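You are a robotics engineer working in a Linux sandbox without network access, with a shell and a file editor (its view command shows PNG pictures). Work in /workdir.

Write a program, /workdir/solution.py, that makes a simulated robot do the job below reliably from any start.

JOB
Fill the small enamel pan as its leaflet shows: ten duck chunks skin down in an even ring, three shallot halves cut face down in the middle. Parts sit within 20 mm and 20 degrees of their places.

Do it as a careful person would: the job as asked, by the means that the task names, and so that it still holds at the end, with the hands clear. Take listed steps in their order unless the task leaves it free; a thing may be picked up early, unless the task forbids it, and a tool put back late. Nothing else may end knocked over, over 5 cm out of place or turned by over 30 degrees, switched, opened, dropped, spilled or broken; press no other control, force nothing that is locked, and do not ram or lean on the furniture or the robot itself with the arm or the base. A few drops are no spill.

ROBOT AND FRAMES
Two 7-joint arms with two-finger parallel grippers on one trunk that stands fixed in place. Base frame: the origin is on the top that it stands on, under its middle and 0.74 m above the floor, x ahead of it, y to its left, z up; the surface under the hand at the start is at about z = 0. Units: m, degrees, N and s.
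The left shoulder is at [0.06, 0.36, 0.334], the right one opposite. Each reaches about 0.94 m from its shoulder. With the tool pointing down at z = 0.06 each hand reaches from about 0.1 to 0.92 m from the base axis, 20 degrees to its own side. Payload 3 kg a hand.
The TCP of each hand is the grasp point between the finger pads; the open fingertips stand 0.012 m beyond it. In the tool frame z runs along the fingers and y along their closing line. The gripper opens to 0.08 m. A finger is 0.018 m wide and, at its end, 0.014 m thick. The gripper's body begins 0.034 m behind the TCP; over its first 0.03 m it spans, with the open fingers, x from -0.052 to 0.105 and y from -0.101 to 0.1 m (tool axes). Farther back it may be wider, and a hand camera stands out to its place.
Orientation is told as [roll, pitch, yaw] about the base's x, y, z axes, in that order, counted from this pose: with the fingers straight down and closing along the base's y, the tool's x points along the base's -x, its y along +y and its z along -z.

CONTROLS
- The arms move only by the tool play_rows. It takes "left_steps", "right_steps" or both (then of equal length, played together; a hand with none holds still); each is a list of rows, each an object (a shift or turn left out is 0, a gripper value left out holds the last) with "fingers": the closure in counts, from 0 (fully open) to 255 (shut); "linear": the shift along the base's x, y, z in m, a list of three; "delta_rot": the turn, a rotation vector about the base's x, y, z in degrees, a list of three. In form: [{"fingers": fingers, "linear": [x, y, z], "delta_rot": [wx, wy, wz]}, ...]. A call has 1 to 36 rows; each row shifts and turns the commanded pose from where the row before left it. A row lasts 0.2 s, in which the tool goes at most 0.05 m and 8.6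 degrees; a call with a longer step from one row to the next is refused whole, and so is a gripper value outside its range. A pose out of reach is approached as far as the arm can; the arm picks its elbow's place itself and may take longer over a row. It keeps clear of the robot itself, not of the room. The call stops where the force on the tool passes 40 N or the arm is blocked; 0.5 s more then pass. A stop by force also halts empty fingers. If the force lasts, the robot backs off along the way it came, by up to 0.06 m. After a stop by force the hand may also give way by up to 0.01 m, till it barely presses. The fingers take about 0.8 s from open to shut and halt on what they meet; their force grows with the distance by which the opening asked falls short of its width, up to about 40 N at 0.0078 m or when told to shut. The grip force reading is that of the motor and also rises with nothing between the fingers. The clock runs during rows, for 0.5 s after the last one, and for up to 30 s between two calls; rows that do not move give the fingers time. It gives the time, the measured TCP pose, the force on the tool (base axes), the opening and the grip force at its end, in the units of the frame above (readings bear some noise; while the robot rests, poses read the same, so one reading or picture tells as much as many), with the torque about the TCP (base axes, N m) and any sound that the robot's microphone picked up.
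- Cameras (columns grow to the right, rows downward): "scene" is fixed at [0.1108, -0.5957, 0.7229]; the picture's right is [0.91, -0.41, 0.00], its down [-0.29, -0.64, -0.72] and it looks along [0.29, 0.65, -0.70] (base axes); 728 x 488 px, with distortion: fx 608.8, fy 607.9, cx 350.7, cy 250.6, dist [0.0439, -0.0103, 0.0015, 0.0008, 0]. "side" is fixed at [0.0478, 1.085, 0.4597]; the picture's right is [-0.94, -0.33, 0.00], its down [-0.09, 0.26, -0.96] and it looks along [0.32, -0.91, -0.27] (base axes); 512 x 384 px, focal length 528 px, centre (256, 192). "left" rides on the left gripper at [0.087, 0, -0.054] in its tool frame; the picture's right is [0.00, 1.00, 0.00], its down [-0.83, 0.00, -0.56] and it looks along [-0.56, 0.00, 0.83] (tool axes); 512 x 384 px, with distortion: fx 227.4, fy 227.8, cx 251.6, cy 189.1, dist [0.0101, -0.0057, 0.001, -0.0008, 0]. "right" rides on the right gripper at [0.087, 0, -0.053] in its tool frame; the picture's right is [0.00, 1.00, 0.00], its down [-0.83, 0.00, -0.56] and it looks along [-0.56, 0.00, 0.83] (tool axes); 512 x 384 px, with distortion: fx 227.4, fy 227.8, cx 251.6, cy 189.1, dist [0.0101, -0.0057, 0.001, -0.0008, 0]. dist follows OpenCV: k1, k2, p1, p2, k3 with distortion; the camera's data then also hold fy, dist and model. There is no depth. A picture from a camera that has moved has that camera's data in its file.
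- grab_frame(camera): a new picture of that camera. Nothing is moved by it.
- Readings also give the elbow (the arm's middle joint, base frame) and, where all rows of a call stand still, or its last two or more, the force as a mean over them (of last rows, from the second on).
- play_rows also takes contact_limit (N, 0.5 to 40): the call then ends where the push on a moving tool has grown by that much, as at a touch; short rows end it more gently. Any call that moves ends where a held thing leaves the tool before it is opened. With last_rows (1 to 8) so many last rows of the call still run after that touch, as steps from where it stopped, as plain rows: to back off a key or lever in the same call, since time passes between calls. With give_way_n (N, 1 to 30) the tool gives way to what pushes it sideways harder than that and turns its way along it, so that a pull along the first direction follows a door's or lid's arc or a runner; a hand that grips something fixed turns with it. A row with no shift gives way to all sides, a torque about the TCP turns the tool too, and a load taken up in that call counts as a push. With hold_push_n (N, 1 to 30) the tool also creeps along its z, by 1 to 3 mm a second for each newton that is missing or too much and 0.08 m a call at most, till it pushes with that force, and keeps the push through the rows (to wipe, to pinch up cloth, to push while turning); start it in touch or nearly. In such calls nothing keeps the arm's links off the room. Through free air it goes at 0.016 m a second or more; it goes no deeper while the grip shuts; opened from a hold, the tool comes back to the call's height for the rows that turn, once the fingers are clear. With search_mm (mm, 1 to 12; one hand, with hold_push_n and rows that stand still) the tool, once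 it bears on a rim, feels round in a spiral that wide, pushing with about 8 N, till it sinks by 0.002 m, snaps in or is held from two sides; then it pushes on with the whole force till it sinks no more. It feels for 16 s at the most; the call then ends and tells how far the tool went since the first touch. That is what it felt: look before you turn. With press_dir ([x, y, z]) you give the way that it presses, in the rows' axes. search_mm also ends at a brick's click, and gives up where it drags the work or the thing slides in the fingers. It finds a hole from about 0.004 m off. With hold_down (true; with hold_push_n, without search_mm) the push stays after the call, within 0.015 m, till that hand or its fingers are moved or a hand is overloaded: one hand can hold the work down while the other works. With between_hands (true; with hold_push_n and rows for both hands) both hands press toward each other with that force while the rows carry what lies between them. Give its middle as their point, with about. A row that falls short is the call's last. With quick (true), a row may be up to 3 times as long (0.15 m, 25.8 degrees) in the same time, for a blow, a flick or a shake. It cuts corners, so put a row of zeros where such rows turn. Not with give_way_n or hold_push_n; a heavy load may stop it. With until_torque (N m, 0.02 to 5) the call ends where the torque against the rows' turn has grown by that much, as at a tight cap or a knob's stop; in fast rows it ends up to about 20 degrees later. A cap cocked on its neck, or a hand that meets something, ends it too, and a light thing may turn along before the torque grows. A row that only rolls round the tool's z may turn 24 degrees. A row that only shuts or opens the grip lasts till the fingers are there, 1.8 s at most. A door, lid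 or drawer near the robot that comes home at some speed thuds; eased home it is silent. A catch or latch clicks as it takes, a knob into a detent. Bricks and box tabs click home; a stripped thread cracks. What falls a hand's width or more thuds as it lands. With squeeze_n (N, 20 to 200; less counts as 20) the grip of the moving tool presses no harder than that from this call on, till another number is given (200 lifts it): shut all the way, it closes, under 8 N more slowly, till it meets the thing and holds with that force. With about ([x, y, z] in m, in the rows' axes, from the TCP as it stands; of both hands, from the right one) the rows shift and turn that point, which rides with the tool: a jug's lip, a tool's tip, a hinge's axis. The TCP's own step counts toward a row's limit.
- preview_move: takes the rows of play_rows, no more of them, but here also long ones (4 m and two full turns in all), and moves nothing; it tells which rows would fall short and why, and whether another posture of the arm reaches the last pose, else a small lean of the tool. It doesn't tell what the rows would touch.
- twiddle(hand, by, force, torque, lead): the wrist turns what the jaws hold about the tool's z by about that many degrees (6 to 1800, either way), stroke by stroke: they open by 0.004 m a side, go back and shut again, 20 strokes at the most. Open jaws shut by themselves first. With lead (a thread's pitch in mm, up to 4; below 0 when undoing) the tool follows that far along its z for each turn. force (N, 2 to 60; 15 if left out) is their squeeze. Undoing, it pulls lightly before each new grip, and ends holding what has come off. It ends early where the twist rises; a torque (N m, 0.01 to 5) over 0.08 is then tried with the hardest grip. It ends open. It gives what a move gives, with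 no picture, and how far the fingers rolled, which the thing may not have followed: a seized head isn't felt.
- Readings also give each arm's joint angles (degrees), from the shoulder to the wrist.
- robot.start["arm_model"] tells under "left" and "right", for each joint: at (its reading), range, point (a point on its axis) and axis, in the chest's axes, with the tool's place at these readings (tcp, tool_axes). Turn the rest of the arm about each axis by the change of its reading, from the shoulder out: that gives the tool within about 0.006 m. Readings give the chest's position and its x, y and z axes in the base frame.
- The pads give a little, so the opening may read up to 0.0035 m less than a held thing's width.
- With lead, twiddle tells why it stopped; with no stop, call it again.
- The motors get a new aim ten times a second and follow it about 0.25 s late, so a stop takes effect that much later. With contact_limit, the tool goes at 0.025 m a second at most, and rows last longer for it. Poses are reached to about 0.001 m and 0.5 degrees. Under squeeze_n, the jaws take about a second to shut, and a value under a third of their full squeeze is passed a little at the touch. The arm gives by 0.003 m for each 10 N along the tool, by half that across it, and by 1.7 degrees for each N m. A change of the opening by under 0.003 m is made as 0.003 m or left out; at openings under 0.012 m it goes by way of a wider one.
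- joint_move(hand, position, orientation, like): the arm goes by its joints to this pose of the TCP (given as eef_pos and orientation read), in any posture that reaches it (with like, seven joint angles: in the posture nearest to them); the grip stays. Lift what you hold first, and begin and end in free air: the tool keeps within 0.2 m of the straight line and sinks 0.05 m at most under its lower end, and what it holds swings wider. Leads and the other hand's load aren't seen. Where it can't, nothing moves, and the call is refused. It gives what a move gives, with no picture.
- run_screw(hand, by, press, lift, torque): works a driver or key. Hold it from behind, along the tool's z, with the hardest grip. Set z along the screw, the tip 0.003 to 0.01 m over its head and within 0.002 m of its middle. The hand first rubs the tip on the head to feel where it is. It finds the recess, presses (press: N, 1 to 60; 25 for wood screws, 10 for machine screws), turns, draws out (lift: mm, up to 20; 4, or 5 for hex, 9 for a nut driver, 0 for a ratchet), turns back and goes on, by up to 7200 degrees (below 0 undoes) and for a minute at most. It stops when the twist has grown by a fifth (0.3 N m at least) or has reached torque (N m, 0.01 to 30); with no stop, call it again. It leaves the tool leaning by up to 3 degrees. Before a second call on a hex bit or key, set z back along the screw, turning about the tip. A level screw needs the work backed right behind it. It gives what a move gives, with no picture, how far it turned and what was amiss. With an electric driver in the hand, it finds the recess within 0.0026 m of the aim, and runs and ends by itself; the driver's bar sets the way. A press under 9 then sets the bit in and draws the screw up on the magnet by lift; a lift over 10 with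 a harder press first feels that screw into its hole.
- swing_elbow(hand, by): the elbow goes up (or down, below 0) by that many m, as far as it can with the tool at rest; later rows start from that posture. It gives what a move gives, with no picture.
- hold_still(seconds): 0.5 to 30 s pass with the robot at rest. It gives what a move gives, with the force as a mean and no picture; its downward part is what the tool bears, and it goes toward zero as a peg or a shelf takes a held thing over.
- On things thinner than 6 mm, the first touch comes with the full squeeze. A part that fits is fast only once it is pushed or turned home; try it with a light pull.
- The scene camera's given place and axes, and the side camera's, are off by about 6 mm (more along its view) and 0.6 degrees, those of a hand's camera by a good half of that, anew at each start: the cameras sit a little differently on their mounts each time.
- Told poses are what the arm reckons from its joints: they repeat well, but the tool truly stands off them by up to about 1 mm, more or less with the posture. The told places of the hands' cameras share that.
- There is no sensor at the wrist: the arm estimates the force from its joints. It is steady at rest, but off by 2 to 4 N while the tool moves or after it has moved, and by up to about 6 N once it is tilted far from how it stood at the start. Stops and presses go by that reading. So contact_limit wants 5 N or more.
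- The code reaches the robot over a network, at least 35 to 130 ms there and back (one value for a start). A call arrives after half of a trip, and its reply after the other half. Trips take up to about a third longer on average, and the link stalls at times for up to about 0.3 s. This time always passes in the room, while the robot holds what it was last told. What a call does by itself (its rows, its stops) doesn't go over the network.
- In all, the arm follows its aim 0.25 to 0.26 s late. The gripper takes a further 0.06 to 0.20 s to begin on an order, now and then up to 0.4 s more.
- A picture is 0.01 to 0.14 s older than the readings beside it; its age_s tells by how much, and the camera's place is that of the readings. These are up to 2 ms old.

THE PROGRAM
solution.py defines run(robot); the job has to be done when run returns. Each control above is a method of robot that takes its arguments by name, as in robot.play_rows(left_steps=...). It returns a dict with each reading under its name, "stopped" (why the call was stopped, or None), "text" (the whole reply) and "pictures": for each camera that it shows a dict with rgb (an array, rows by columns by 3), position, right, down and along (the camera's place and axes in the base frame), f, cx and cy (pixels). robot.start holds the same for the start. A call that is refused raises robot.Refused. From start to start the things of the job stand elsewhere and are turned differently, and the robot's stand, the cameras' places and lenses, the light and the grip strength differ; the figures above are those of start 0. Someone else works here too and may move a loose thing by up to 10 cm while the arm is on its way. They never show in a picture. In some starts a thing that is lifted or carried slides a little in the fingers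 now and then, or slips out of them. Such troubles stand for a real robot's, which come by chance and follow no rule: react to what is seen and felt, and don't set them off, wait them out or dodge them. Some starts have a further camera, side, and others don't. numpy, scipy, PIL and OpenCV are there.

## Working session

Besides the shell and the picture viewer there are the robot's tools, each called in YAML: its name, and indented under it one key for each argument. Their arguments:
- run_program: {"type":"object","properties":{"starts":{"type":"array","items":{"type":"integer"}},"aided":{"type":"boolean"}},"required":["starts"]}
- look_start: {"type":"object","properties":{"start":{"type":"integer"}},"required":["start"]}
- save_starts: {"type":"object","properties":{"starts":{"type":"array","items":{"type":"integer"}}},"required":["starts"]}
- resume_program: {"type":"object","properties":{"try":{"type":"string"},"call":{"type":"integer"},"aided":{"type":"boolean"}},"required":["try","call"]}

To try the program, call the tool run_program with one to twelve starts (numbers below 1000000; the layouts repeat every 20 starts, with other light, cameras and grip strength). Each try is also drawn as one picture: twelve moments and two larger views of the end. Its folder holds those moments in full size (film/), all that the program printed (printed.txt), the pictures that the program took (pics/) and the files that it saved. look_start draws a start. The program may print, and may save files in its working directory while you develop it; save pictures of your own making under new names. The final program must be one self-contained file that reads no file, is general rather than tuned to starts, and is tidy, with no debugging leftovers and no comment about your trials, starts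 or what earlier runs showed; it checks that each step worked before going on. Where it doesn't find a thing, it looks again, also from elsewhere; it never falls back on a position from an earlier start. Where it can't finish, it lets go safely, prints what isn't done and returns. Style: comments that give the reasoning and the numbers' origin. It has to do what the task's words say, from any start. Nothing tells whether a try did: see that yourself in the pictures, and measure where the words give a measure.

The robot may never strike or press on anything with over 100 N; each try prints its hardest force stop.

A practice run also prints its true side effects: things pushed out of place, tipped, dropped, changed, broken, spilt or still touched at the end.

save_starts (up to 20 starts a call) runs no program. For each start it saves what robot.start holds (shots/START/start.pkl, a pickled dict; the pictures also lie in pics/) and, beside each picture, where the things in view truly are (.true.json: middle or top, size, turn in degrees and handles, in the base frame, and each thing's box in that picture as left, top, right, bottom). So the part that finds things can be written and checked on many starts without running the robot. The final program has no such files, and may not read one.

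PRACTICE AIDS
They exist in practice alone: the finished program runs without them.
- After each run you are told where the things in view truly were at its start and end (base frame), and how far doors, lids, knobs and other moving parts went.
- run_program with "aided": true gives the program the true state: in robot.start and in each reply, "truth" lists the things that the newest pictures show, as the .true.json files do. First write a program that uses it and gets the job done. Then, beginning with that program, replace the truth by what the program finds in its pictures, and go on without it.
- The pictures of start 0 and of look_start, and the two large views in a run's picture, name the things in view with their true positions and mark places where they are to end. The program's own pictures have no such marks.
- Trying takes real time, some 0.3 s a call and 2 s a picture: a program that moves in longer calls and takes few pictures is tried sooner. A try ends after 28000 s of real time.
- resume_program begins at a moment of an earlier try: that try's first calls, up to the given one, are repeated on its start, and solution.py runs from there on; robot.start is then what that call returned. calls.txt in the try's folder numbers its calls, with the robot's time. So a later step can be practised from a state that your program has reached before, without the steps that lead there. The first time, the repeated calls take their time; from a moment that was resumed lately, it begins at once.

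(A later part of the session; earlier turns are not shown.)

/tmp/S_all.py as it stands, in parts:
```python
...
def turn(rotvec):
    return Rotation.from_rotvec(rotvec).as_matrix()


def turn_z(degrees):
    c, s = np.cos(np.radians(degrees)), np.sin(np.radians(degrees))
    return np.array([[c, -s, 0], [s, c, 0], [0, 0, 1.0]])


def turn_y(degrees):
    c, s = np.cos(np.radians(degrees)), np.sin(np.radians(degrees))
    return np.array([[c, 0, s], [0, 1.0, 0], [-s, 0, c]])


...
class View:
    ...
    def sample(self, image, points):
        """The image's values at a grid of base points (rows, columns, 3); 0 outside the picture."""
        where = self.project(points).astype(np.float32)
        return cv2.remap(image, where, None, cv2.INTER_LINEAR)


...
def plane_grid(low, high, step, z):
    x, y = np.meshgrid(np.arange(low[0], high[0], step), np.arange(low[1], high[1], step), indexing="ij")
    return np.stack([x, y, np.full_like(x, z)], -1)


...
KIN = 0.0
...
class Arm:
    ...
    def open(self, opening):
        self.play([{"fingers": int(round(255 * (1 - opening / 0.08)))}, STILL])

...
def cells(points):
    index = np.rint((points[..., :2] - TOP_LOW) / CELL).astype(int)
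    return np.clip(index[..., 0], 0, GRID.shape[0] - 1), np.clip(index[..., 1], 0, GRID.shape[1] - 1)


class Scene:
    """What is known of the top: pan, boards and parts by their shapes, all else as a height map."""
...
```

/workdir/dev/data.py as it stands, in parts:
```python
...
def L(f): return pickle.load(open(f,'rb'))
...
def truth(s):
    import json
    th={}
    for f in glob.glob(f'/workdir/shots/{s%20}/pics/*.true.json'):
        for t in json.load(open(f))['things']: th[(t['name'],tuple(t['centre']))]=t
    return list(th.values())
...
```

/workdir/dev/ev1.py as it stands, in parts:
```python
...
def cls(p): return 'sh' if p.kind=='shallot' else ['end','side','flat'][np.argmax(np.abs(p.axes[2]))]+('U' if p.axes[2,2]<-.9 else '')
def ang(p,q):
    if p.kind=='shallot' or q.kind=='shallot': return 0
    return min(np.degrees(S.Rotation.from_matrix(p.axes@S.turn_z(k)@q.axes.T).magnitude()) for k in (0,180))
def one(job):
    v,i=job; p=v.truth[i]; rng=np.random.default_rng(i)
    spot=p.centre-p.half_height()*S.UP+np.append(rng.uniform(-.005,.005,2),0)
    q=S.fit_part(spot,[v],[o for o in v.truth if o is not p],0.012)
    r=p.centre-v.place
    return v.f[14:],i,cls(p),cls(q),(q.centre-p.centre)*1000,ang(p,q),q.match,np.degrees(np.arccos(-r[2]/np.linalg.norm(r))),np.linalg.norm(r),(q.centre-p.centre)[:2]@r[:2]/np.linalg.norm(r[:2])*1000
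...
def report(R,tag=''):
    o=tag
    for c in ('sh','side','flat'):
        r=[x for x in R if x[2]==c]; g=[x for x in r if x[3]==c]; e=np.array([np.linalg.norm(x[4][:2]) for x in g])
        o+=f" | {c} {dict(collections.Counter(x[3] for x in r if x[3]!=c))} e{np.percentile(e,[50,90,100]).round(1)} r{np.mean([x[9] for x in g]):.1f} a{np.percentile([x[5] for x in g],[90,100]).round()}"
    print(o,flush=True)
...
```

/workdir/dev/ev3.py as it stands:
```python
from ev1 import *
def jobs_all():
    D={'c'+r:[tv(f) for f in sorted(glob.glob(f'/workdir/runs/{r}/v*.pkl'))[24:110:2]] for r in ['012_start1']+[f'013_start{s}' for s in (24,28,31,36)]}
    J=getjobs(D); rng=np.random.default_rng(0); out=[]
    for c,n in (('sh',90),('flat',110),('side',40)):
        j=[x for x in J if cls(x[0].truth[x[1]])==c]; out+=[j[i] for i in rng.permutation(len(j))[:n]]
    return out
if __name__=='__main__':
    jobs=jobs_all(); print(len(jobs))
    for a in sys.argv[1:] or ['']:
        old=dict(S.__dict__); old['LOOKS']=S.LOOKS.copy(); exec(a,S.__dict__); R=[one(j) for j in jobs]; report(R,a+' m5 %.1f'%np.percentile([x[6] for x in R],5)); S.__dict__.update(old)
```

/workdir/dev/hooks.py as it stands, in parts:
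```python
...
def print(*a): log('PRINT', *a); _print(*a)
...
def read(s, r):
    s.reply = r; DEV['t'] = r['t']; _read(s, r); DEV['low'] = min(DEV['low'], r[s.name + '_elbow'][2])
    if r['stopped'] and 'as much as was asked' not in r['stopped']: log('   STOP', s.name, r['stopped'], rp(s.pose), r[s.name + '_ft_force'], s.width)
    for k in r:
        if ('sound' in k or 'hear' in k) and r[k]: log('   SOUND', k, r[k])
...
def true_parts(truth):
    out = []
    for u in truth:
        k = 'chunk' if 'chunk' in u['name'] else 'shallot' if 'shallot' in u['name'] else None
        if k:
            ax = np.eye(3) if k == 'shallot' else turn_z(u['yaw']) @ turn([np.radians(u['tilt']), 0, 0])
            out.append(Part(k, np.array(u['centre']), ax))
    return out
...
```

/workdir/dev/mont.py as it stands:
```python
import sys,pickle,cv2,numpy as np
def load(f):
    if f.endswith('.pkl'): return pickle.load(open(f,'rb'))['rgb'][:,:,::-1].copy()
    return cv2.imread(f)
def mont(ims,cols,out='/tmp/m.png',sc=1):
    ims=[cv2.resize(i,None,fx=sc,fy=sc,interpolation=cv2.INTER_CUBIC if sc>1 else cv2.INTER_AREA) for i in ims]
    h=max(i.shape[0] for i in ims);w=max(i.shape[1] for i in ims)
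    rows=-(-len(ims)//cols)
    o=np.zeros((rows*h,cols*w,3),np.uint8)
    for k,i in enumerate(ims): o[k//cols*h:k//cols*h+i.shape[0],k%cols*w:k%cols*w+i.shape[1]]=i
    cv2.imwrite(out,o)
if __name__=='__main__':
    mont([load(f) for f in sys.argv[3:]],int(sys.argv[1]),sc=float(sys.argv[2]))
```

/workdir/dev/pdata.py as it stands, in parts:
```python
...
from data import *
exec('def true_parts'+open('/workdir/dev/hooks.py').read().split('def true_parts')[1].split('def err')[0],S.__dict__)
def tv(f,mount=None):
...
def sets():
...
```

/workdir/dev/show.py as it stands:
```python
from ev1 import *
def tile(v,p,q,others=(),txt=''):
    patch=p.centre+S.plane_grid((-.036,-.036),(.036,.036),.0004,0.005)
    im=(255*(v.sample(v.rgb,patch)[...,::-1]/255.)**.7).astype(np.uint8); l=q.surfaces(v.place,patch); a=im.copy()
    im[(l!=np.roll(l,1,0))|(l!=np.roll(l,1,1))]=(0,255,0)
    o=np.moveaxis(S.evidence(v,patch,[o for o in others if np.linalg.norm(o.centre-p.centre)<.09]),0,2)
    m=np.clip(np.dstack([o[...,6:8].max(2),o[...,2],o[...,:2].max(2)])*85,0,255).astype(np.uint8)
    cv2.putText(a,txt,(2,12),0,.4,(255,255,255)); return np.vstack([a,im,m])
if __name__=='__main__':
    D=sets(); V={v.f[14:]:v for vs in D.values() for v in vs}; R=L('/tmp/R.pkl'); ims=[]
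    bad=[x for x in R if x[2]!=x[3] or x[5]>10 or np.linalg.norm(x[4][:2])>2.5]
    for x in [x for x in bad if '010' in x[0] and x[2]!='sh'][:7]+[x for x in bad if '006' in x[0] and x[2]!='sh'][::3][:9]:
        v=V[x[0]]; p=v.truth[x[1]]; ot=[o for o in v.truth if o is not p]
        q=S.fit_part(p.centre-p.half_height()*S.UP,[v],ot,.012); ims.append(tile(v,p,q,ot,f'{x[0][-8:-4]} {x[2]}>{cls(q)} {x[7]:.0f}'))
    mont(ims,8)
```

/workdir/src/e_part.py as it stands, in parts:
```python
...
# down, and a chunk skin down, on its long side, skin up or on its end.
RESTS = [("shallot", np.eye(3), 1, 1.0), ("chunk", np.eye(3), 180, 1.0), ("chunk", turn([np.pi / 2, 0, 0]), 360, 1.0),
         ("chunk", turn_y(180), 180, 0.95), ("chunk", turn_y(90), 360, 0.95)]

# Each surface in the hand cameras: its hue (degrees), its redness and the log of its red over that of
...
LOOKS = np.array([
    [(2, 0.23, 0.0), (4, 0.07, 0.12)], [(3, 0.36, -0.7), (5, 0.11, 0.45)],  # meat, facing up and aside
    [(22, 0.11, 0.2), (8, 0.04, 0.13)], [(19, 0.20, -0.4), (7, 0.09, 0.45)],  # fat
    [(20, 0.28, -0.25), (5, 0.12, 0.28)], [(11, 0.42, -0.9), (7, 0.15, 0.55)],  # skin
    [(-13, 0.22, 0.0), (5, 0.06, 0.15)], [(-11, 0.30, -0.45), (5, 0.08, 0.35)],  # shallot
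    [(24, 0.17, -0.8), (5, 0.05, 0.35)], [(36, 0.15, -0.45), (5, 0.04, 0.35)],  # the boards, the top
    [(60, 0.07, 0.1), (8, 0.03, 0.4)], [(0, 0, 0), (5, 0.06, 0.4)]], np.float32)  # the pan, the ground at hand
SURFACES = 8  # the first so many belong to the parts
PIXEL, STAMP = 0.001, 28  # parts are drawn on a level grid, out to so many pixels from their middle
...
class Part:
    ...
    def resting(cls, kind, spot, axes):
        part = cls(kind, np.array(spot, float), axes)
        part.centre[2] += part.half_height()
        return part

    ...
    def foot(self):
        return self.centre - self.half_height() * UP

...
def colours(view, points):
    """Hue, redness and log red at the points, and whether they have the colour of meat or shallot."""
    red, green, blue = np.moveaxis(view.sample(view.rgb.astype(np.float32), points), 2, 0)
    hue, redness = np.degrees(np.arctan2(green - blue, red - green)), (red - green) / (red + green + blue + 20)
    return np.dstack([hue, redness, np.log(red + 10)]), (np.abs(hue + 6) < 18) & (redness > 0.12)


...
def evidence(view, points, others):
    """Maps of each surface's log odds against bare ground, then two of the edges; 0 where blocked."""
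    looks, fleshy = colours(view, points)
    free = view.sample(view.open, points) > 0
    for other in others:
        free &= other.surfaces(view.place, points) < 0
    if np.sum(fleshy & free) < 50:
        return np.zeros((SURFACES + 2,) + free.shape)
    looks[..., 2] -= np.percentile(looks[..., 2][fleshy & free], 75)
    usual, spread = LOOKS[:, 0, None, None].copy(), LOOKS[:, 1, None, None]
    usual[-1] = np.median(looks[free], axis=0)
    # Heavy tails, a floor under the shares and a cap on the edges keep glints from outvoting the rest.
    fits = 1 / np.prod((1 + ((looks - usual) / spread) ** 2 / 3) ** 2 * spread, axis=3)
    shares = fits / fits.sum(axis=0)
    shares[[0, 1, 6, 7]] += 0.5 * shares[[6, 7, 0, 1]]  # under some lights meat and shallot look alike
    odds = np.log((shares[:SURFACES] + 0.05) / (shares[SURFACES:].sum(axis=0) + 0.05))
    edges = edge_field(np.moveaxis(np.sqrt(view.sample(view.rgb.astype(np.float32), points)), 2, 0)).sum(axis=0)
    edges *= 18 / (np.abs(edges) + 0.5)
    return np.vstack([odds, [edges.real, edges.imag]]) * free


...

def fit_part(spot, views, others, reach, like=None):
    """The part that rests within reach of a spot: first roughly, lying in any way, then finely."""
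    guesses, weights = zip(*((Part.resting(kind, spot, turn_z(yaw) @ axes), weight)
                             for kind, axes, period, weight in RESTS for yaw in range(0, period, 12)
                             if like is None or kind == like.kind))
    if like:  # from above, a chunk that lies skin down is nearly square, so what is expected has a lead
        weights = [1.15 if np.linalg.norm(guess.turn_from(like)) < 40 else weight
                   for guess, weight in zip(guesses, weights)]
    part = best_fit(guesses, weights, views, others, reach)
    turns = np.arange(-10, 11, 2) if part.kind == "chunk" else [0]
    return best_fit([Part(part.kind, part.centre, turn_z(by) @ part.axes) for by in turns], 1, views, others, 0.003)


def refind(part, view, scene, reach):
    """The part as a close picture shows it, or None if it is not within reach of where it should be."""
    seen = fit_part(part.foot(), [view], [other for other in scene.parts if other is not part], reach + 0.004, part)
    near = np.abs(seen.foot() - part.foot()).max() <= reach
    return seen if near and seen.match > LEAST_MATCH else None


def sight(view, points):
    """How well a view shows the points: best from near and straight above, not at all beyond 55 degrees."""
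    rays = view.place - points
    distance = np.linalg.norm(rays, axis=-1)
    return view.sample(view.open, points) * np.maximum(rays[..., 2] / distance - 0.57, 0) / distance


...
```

View /workdir/runs/015_start33/film.png

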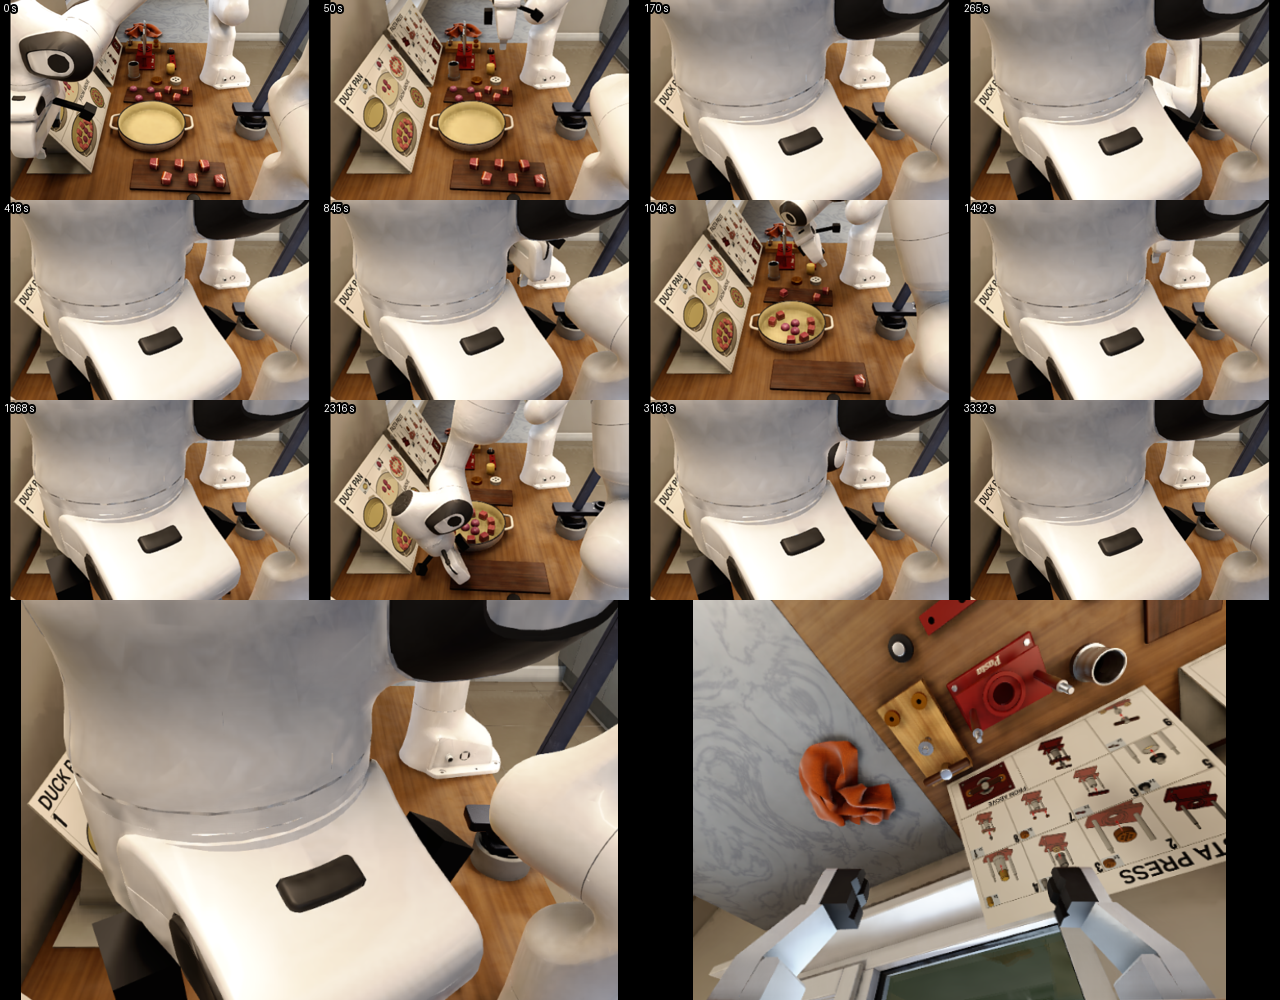

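```bash
cd /workdir/dev && sed -n 86,95p ../runs/015_start33/log.txt | cut -c1-420; cat > ev4.py <<'P'
from show import *
def surveys():
    out=[]
    for f in sorted(glob.glob('/workdir/runs/*/scene*.pkl')):
        n=int(f[-7:-4]); out.append((f.split('/')[-2],n))
    return out
def load(run,n):
    d=f'/workdir/runs/{run}'; sc=L(f'{d}/scene{n:03d}.pkl'); vs=[]
    for k in range(n-24,n):
        p=L(f'{d}/v{k:03d}.pkl'); vs.append(tv(f'{d}/v{k:03d}.pkl',sc['mounts'][p['arm']]))
    T={}
    for v in vs:
        for p in v.truth or []: T[tuple(np.round(p.centre,3))]=p
    T=list(T.values()); T=[p for i,p in enumerate(T) if all(np.linalg.norm(p.centre-q.centre)>.01 for q in T[:i])]
    return vs,S.Scene(sc['pan'],sc['yaw'],sc['boards']),T
if __name__=='__main__':
    ims=[]
    for run,n in (('015_start33',375),('015_start48',134)):
        vs,sc,T=load(run,n); c=np.array([[[*sc.pan,.025]]]); o=np.argsort([-S.sight(v,c)[0,0] for v in vs])[:4]
        patch=c[0,0]+S.plane_grid((-.11,-.11),(.11,.11),.0007,0)
        for k in o: ims.append(vs[k].sample(vs[k].rgb,patch)[...,::-1].copy())
    mont(ims,4)
P
python3 ev4.py
```

```text
[563|324]   lower 0.0014 [-0.2, -0.3, 2.8] 0.0225 touch [58, 22, 1, 147, -1, 11, -12]
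[567|325]   see v57 OK chunk [0, -1, 0] [0, 0, 2] m1.8 ERR [1, -1, 0] 1
[567|328] PLAN v58 right chunk tip1 pan0 cost 0.29 open 0.045 [302, 228, 28, -18, -16] [4, 27, 94] -> [285, 224, 30, 0, 48] [5, 8, 59] [0.05 0.  ] elbow 0.54
[574|330]   see v58 OK chunk [0, 0, 0] [0, 0, -2] m2.6 ERR [0, -1, 0] 5
[580|332]   lower -0.0000 [0.1, -0.5, 1.8] 0.0453  [89, 44, -20, 105, -4, 33, 98]
[582|333]   shut 0.0000 [89, 44, -20, 105, -4, 33, 98]
[582|333] PRINT Looking again: the fingers closed to 0.000 m on a chunk.
[597|338]   retire right [-35, -34, -1, 138, -1, 76, -6]
[634|353]   retire right [-31, -34, -4, 138, -2, 76, -4]
[662|399] SURVEY v83 [ 0.348  -0.0029] 0.0000 10 {'shallot': 3, 'chunk': 8} m [3.0, 2.9, 2.7, 2.6, 2.4, 2.3, 2.2, 2.1, 2.1, 1.6] ['[0, -1, 0] 0', '[-1, 0, 0] 1', '[0, -2, 0] 1', '[0, 0, 0] 0', '[0, -1, 3] 40 KIND', '[0, -1, 0] 2', '[-1, -1, 3] 56 KIND', '[-2, -1, 3] 86 KIND', '[0, -1, 0] 1', '[0, -1, 0] 0']
```

View /tmp/m.png

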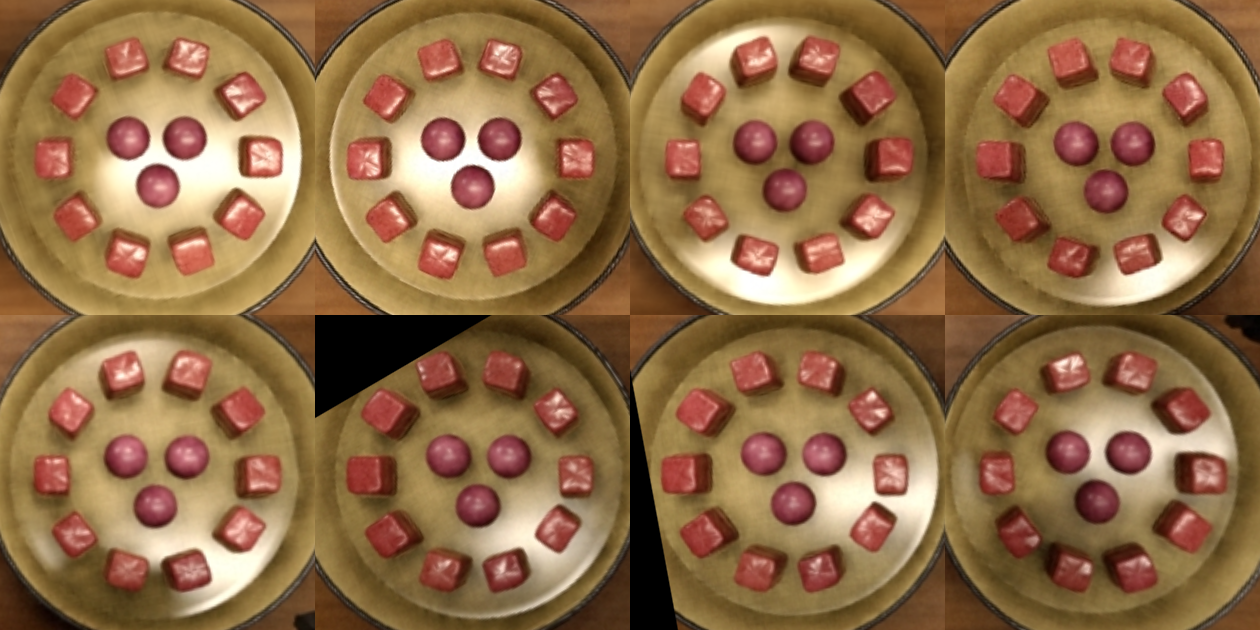

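```bash
cd /workdir/dev && cat > /tmp/e.py <<'P'
import sys; sys.path.insert(0,'/workdir/dev')
from ev4 import *
ims=[]
for run,n in (('015_start33',375),('015_start48',134)):
    vs,sc,T=load(run,n); res=[]
    for p in T:
        c=p.foot()[None,None]+.025*S.UP; o=[vs[k] for k in np.argsort([-S.sight(v,c)[0,0] for v in vs])[:4]]
        q=S.fit_part(p.foot(),o,[],.008); res.append((q.match-(cls(p)!=cls(q)),p,q,o)); print(cls(p),cls(q),round(q.match,2),round(ang(p,q)),end=' | ')
    print()
    res.sort(key=lambda r:r[0])
    for _,p,q,o in [res[0],[r for r in res if r[1].kind=='chunk'][0]]:
        for v in o[:2]: ims.append(tile(v,p,q,[],cls(p)+'>'+cls(q)))
mont(ims,8,sc=0.85)
P
python3 /tmp/e.py
```

```text
flat side 1.08 90 | flat end 1.35 117 | flat end 0.76 90 | flat end 1.18 117 | flat flat 1.05 2 | flat flat 1.57 3 | flat flat 1.26 0 | flat flat 1.63 0 | flat flat 1.57 0 | flat flat 1.4 0 | sh flat 2.29 0 | sh flat 2.45 0 | sh flat 2.39 0 | 
flat flat 1.32 0 | flat flat 1.7 2 | flat flat 0.98 2 | flat end 1.55 90 | flat flat 1.34 1 | flat flat 1.76 4 | flat flat 1.9 2 | flat flat 2.12 1 | flat flat 1.98 2 | flat flat 1.74 1 | sh sh 2.09 0 | sh sh 2.18 0 | sh sh 2.28 0 | 
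```

View /tmp/m.png

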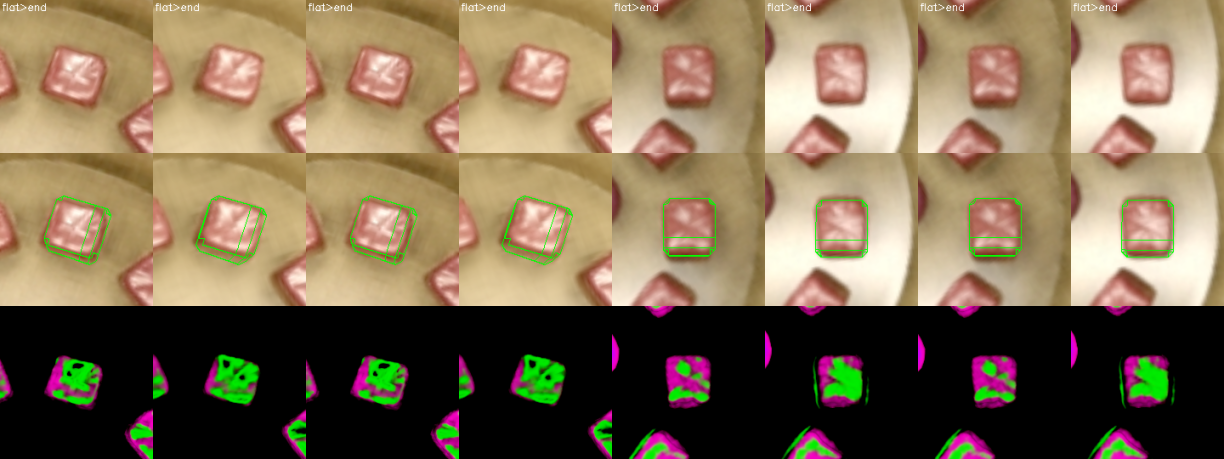

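```bash
cd /workdir/dev && cat > /tmp/e.py <<'P'
import sys; sys.path.insert(0,'/workdir/dev')
from ev4 import *
def rows(vs,T,tag):
    level=S.GRID+0.025*S.UP
    sights=np.array([S.sight(v,level) for v in vs],np.float32); C=[S.colours(v,level) for v in vs]
    w=sights*np.array([c[1] for c in C]); 
    hue=cv2.GaussianBlur((w*np.array([c[0][...,0] for c in C])).sum(0),(0,0),0.005/S.CELL)/(cv2.GaussianBlur(w.sum(0),(0,0),0.005/S.CELL)+1e-6)
    h=np.array([hue[S.cells(p.centre)] for p in T]); k=np.array([p.kind=='shallot' for p in T]); m=np.median(h)
    print(tag,len(T),'med %.1f'%m,'chunks',(h[~k]-m).min().round(1),(h[~k]-m).max().round(1),'sh',np.sort(h[k]-m).round(1),flush=True)
seen={}
for run,n in surveys():
    seen.setdefault(run,[]).append(n)
for run,ns in seen.items():
    for n in sorted({ns[0],ns[len(ns)//2],ns[-1]}):
        vs,sc,T=load(run,n); rows(vs,T,f'{run} {n}')
for k,vs in sets().items():
    if k[1]=='s': rows(vs,vs[-1].truth if k[0]=='9' else S.true_parts(truth(int(k[2:]))),k)
P
python3 /tmp/e.py
```

```text
012_start1 24 13 med 2.6 chunks -2.3 4.2 sh [-17.  -15.8 -15. ]
012_start1 107 13 med 2.0 chunks -2.6 4.3 sh [-11.7 -10.9 -10.3]
013_start24 24 13 med 3.3 chunks -2.4 2.3 sh [-15.3 -15.2 -14.9]
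013_start24 126 13 med 2.4 chunks -2.1 4.0 sh [-14.  -13.4 -13. ]
013_start24 150 13 med 1.9 chunks -1.5 3.8 sh [-13.7 -13.1 -13. ]
013_start28 24 13 med 0.5 chunks -2.6 4.7 sh [-19.1 -19.  -18.2]
013_start31 24 13 med 0.1 chunks -3.7 3.4 sh [-18.8 -18.8 -17.5]
013_start31 127 13 med -1.1 chunks -2.1 4.1 sh [-14.4 -14.2 -14.1]
013_start31 175 13 med -1.2 chunks -1.9 4.4 sh [-14.3 -14.  -13.9]
013_start36 24 13 med -0.7 chunks -2.9 2.2 sh [-18.4 -17.7 -15.3]
013_start36 152 13 med -2.0 chunks -2.2 4.3 sh [-15.8 -15.6 -15.5]
013_start36 200 13 med -1.7 chunks -2.5 4.2 sh [-16.  -15.9 -15.8]
015_start30 24 13 med -1.9 chunks -2.5 3.8 sh [-18.2 -16.7 -16.4]
015_start30 109 13 med -2.1 chunks -3.9 3.7 sh [-16.9 -16.8 -16.6]
015_start33 24 13 med 7.1 chunks -1.2 2.7 sh [-12.  -11.8 -10.9]
015_start33 282 13 med 7.4 chunks -1.9 3.2 sh [-10.2  -9.6  -9.4]
015_start33 502 13 med 7.5 chunks -1.9 3.0 sh [-10.5 -10.   -9.8]
015_start38 24 13 med 4.7 chunks -1.6 5.7 sh [-14.6 -14.1 -13.7]
015_start48 24 13 med 5.9 chunks -1.7 3.1 sh [-14.7 -14.3 -14.1]
015_start48 134 13 med 5.4 chunks -1.9 3.9 sh [-12.2 -12.1 -11.8]
015_start48 158 13 med 5.4 chunks -2.2 3.8 sh [-12.5 -12.1 -12.1]
6s0 13 med 2.0 chunks -2.4 5.7 sh [-17.6 -17.3 -15.8]
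6s1 13 med 2.9 chunks -2.4 4.0 sh [-16.9 -15.3 -14.8]
6s2 13 med 2.0 chunks -1.6 4.8 sh [-17.8 -17.3 -16.8]
6s4 13 med 5.5 chunks -2.1 3.8 sh [-14.7 -13.5 -12.9]
6s8 13 med 4.0 chunks -2.1 3.0 sh [-15.  -14.7 -14.6]
6s10 13 med -0.1 chunks -3.1 3.5 sh [-19.  -16.  -15.6]
6s11 13 med 1.5 chunks -2.0 4.7 sh [-17.2 -15.7 -15. ]
6s12 13 med 3.0 chunks -2.3 5.0 sh [-16.8 -15.5 -14.7]
6s16 13 med 0.8 chunks -2.6 3.0 sh [-16.2 -15.5 -13.3]
6s18 13 med 0.9 chunks -3.1 3.1 sh [-17.9 -17.6 -17.5]
9s1 13 med 2.9 chunks -2.5 4.2 sh [-17.2 -16.  -15.3]
9s8 13 med 3.6 chunks -1.1 3.8 sh [-15.  -14.5 -14.3]
9s16 13 med 0.6 chunks -2.1 3.1 sh [-15.9 -15.2 -13.3]
9s13 13 med 1.8 chunks -0.9 4.9 sh [-15.9 -15.4 -14.4]
```

```bash
cd /workdir && python3 - <<'P'
def sub(f,a,b):
    s=open(f).read(); assert s.count(a)==1,(f,a,s.count(a)); open(f,'w').write(s.replace(a,b))
e='src/e_part.py'
sub(e,'''def fit_part(spot, views, others, reach, like=None):
    """The part that rests within reach of a spot: first roughly, lying in any way, then finely."""
    guesses, weights = zip(*((Part.resting(kind, spot, turn_z(yaw) @ axes), weight)
                             for kind, axes, period, weight in RESTS for yaw in range(0, period, 12)
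                             if like is None or kind == like.kind))
''','''def fit_part(kind, spot, views, others, reach, like=None):
    """The part that rests within reach of a spot: first roughly, lying in any way, then finely."""
    guesses, weights = zip(*((Part.resting(kind, spot, turn_z(yaw) @ axes), weight)
                             for axes, period, weight in RESTS[kind] for yaw in range(0, period, 12)))
''')
sub(e,'''RESTS = [("shallot", np.eye(3), 1, 1.0), ("chunk", np.eye(3), 180, 1.0), ("chunk", turn([np.pi / 2, 0, 0]), 360, 1.0),
         ("chunk", turn_y(180), 180, 0.95), ("chunk", turn_y(90), 360, 0.95)]
''','''RESTS = {"shallot": [(np.eye(3), 1, 1.0)],
         "chunk": [(np.eye(3), 180, 1.0), (turn([np.pi / 2, 0, 0]), 360, 1.0), (turn_y(180), 180, 0.95),
                   (turn_y(90), 360, 0.95)]}
''')
sub(e,'''    seen = fit_part(part.foot(), [view], [other for other in scene.parts if other is not part], reach + 0.004, part)
''','''    others = [other for other in scene.parts if other is not part]
    seen = fit_part(part.kind, part.foot(), [view], others, reach + 0.004, part)
''')
sub(e,"    shares[[0, 1, 6, 7]] += 0.5 * shares[[6, 7, 0, 1]]  # under some lights meat and shallot look alike\n",
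"""    shares[[0, 1, 6, 7]] += KIN * shares[[6, 7, 0, 1]]  # under some lights meat and shallot look alike
    shares[[0, 6]] += GLINT * shares[2]  # and a glint on either looks like fat
""")
sub(e,"SURFACES = 8 ","KIN, GLINT, CORE, NV = 0.5, 0.0, 9.0, 4\nSURFACES = 8 ")
sub(e,'''    if np.sum(fleshy & free) < 50:
''','''    fleshy &= np.linalg.norm(points - points.mean(axis=(0, 1)), axis=2) < CORE
    if np.sum(fleshy & free) < 50:
''')
sub('dev/hooks.py',"fit_part(part.foot(), [view]","fit_part(part.kind, part.foot(), [view]")
sub('dev/ev1.py',"S.fit_part(spot,[v]","S.fit_part(p.kind,spot,[v]")
P
cd dev && cat > ev5.py <<'P'
from ev4 import *
SV=[('012_start1',107),('013_start24',126),('013_start31',151),('013_start36',176),('015_start30',109),('015_start33',375),('015_start33',399),('015_start48',134),('015_start48',158),('015_start33',24),('015_start48',24),('015_start38',24),('013_start36',24)]
def J():
    out=[]
    for run,n in SV:
        vs,sc,T=load(run,n)
        for p in T:
            c=p.foot()[None,None]+.025*S.UP; out.append((run[-2:],p,[vs[k] for k in np.argsort([-S.sight(v,c)[0,0] for v in vs])[:8]]))
    return out
if __name__=='__main__':
    jobs=J()
    for a in sys.argv[1:]:
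        old=dict(S.__dict__); old['LOOKS']=S.LOOKS.copy(); exec(a,S.__dict__); R=[]; t=time.time()
        for run,p,vs in jobs:
            q=S.fit_part(p.kind,p.foot()+[.002,-.002,0],vs[:S.NV],[],.008); R.append((run,0,cls(p),cls(q),(q.centre-p.centre)*1000,ang(p,q),q.match,0,0,0))
        report(R,a+' %.0fs m'%(time.time()-t)+str(np.percentile([x[6] for x in R],[0,5]).round(1))+' a>12:%d'%sum(x[5]>12 for x in R)); S.__dict__.update(old)
P
python3 ev5.py 'NV=4' 'GLINT=.3' 'GLINT=.3;CORE=.022' > /tmp/a.txt & python3 ev5.py 'GLINT=.6;CORE=.022' 'GLINT=.3;CORE=.022;NV=7' > /tmp/b.txt; wait; cat /tmp/a.txt /tmp/b.txt
```

```text
NV=4 70s m[0.8 1.2] a>12:6 | sh {} e[1.4 1.5 3. ] r0.0 a[0. 0.] | side {} e[1.  1.9 2.2] r0.0 a[3. 3.] | flat {'side': 1, 'end': 5} e[1.  1.4 2.8] r0.0 a[3. 6.]
GLINT=.3 71s m[1.2 1.4] a>12:3 | sh {} e[1.4 1.5 3. ] r0.0 a[0. 0.] | side {} e[1.  1.9 2.2] r0.0 a[3. 3.] | flat {'side': 1, 'end': 2} e[1.  1.4 2.8] r0.0 a[3. 4.]
GLINT=.3;CORE=.022 67s m[0.9 1.4] a>12:2 | sh {} e[1.4 1.5 3. ] r0.0 a[0. 0.] | side {} e[1.  1.9 2.2] r0.0 a[3. 3.] | flat {'side': 1, 'end': 1} e[1.  1.4 2.8] r0.0 a[3. 4.]
GLINT=.6;CORE=.022 69s m[1.  1.5] a>12:2 | sh {} e[1.4 1.5 3. ] r0.0 a[0. 0.] | side {} e[1.  2.  2.2] r0.0 a[3. 4.] | flat {'side': 1, 'end': 1} e[1.  1.4 2.8] r0.0 a[3. 4.]
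GLINT=.3;CORE=.022;NV=7 117s m[1.1 1.3] a>12:0 | sh {} e[1.  1.5 2.2] r0.0 a[0. 0.] | side {} e[1.  1.4 2. ] r0.0 a[3. 3.] | flat {} e[1.  2.  2.2] r0.0 a[3. 4.]
```

```bash
cd /workdir/dev && sed -i "s/for r in \['012_start1'\]+\[f'013_start{s}' for s in (24,28,31,36)\]/for r in ['012_start1','015_start33','015_start48','015_start30']+[f'013_start{s}' for s in (24,31,36)]/; s/(('sh',90),('flat',110),('side',40))/(('sh',50),('flat',170),('side',90))/" ev3.py && python3 ev5.py 'GLINT=.3;NV=7' 'GLINT=.6;NV=7'  'GLINT=.45;NV=6;KIN=1' > /tmp/a.txt & cd /workdir/dev; python3 ev3.py 'GLINT=0' 'GLINT=.3' 'GLINT=.6' 'GLINT=.45;KIN=1' 'GLINT=.3;CORE=.022' > /tmp/b.txt; wait; cat /tmp/a.txt /tmp/b.txt
```

```text
GLINT=.3;NV=7 138s m[1.2 1.3] a>12:0 | sh {} e[1.  1.5 2.2] r0.0 a[0. 0.] | side {} e[1.  1.4 2. ] r0.0 a[3. 3.] | flat {} e[1.  2.  2.2] r0.0 a[3. 4.]
GLINT=.6;NV=7 108s m[1.2 1.4] a>12:0 | sh {} e[1.  1.5 2.2] r0.0 a[0. 0.] | side {} e[1.4 1.4 2. ] r0.0 a[3. 3.] | flat {} e[1.  2.  2.2] r0.0 a[2. 4.]
GLINT=.45;NV=6;KIN=1 96s m[1.2 1.4] a>12:2 | sh {} e[1.  1.5 2. ] r0.0 a[0. 0.] | side {} e[1.  1.4 2.2] r0.0 a[3. 3.] | flat {'end': 2} e[1.  1.8 2.2] r0.0 a[3. 4.]
310
GLINT=0 m5 2.0 | sh {} e[1.2 2.4 2.6] r0.5 a[0. 0.] | side {} e[1.2 2.4 3.2] r0.4 a[4. 8.] | flat {'side': 1} e[1.3 2.5 3.4] r0.6 a[ 4. 90.]
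GLINT=.3 m5 2.0 | sh {} e[1.2 2.5 3. ] r0.6 a[0. 0.] | side {} e[1.2 2.5 4.4] r0.5 a[4. 7.] | flat {} e[1.3 2.5 4. ] r0.7 a[ 4. 90.]
GLINT=.6 m5 2.0 | sh {} e[1.2 2.6 3.3] r0.8 a[0. 0.] | side {} e[1.2 2.5 4.4] r0.5 a[4. 7.] | flat {} e[1.3 2.6 4. ] r0.7 a[ 4. 90.]
GLINT=.45;KIN=1 m5 2.1 | sh {} e[1.2 2.6 3. ] r0.7 a[0. 0.] | side {} e[1.2 2.5 4.4] r0.5 a[4. 7.] | flat {} e[1.4 2.6 4. ] r0.7 a[ 4. 90.]
GLINT=.3;CORE=.022 m5 2.0 | sh {} e[1.2 2.4 3. ] r0.6 a[0. 0.] | side {} e[1.2 2.5 4.4] r0.5 a[4. 7.] | flat {} e[1.3 2.5 4. ] r0.7 a[ 4. 90.]
```

```bash
cd /workdir && python3 - <<'P'
import sys; sys.path.insert(0,'dev')
from data import *
for s in range(20):
    st=L(f'shots/{s}/start.pkl'); p=st['pictures']
    print(s,np.round(p['scene']['position'],2).tolist(),np.round(p['side']['position'],2).tolist() if 'side' in p else '',np.round(st['left_eef_pos'],2).tolist(),np.round(st['right_eef_pos'],2).tolist())
P
grep -h "joint_move" runs/015_start30/calls.txt | head -3; grep -n "swing" runs/015_start38/calls.txt | head -3; tail -5 runs/015_start38/calls.txt | cut -c1-200
```

```text
0 [0.11, -0.6, 0.72] [0.05, 1.08, 0.46] [0.55, 0.22, 0.25] [0.53, -0.22, 0.32]
1 [0.08, 0.63, 0.61] [0.22, -1.16, 0.5] [0.54, 0.21, 0.34] [0.63, -0.23, 0.33]
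2 [0.06, 0.73, 0.72] [0.13, -0.95, 0.64] [0.48, 0.47, 0.28] [0.56, -0.07, 0.32]
3 [0.49, -0.58, 0.81] [0.1, 0.73, 0.49] [0.52, 0.24, 0.27] [0.61, -0.31, 0.27]
4 [0.16, 0.66, 0.74] [0.04, -0.01, 1.03] [0.6, 0.3, 0.26] [0.48, -0.23, 0.28]
5 [0.35, -0.44, 0.8] [0.03, 0.85, 0.38] [0.56, 0.37, 0.26] [0.52, -0.05, 0.32]
6 [0.22, 0.68, 0.69] [0.02, -0.16, 1.02] [0.5, 0.25, 0.27] [0.6, -0.34, 0.33]
7 [0.19, 0.91, 0.94] [0.17, -0.76, 0.43] [0.61, 0.28, 0.26] [0.62, -0.22, 0.26]
8 [0.19, -0.62, 0.63] [0.01, 0.79, 0.52] [0.57, 0.37, 0.32] [0.62, -0.12, 0.28]
9 [0.09, 0.63, 0.68] [0.17, -0.75, 0.5] [0.47, 0.23, 0.28] [0.6, -0.23, 0.33]
10 [-0.21, -0.33, 0.75] [0.38, -0.66, 0.45] [0.49, 0.46, 0.28] [0.54, -0.07, 0.32]
11 [0.29, -0.74, 0.61] [0.05, 0.79, 0.34] [0.5, 0.27, 0.3] [0.49, -0.23, 0.31]
12 [0.11, -0.7, 0.66] [0.33, 1.03, 0.52] [0.58, 0.15, 0.25] [0.52, -0.31, 0.33]
13 [0.57, -0.71, 0.63] [-0.06, 1.19, 0.43] [0.62, 0.3, 0.34] [0.58, -0.23, 0.34]
14 [0.07, 0.81, 0.6] [0.66, -0.71, 0.34] [0.59, 0.37, 0.33] [0.48, -0.05, 0.24]
15 [0.12, 0.62, 0.67] [0.47, -0.8, 0.49] [0.53, 0.25, 0.25] [0.62, -0.26, 0.34]
16 [0.15, -0.6, 0.58] [0.1, 0.82, 0.51] [0.55, 0.37, 0.33] [0.66, -0.11, 0.3]
17 [0.14, 0.7, 0.76] [0.22, -0.66, 0.47] [0.54, 0.41, 0.31] [0.6, -0.03, 0.34]
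18 [0.21, -0.71, 0.67] [0.02, -0.16, 0.99] [0.62, 0.25, 0.29] [0.49, -0.24, 0.29]
19 [0.09, -0.62, 0.76] [0.02, -1.17, 0.39] [0.62, 0.25, 0.28] [0.55, -0.18, 0.35]
3 7.3 s joint_move
7 13.2 s joint_move
37 57.1 s joint_move
261:261 518.5 s swing_elbow
264:264 521.9 s swing_elbow
267:267 525.0 s swing_elbow
300 556.5 s swing_elbow
301 557.3 s play_rows
302 558.5 s play_rows
303 559.4 s swing_elbow
304 560.1 s play_rows
```

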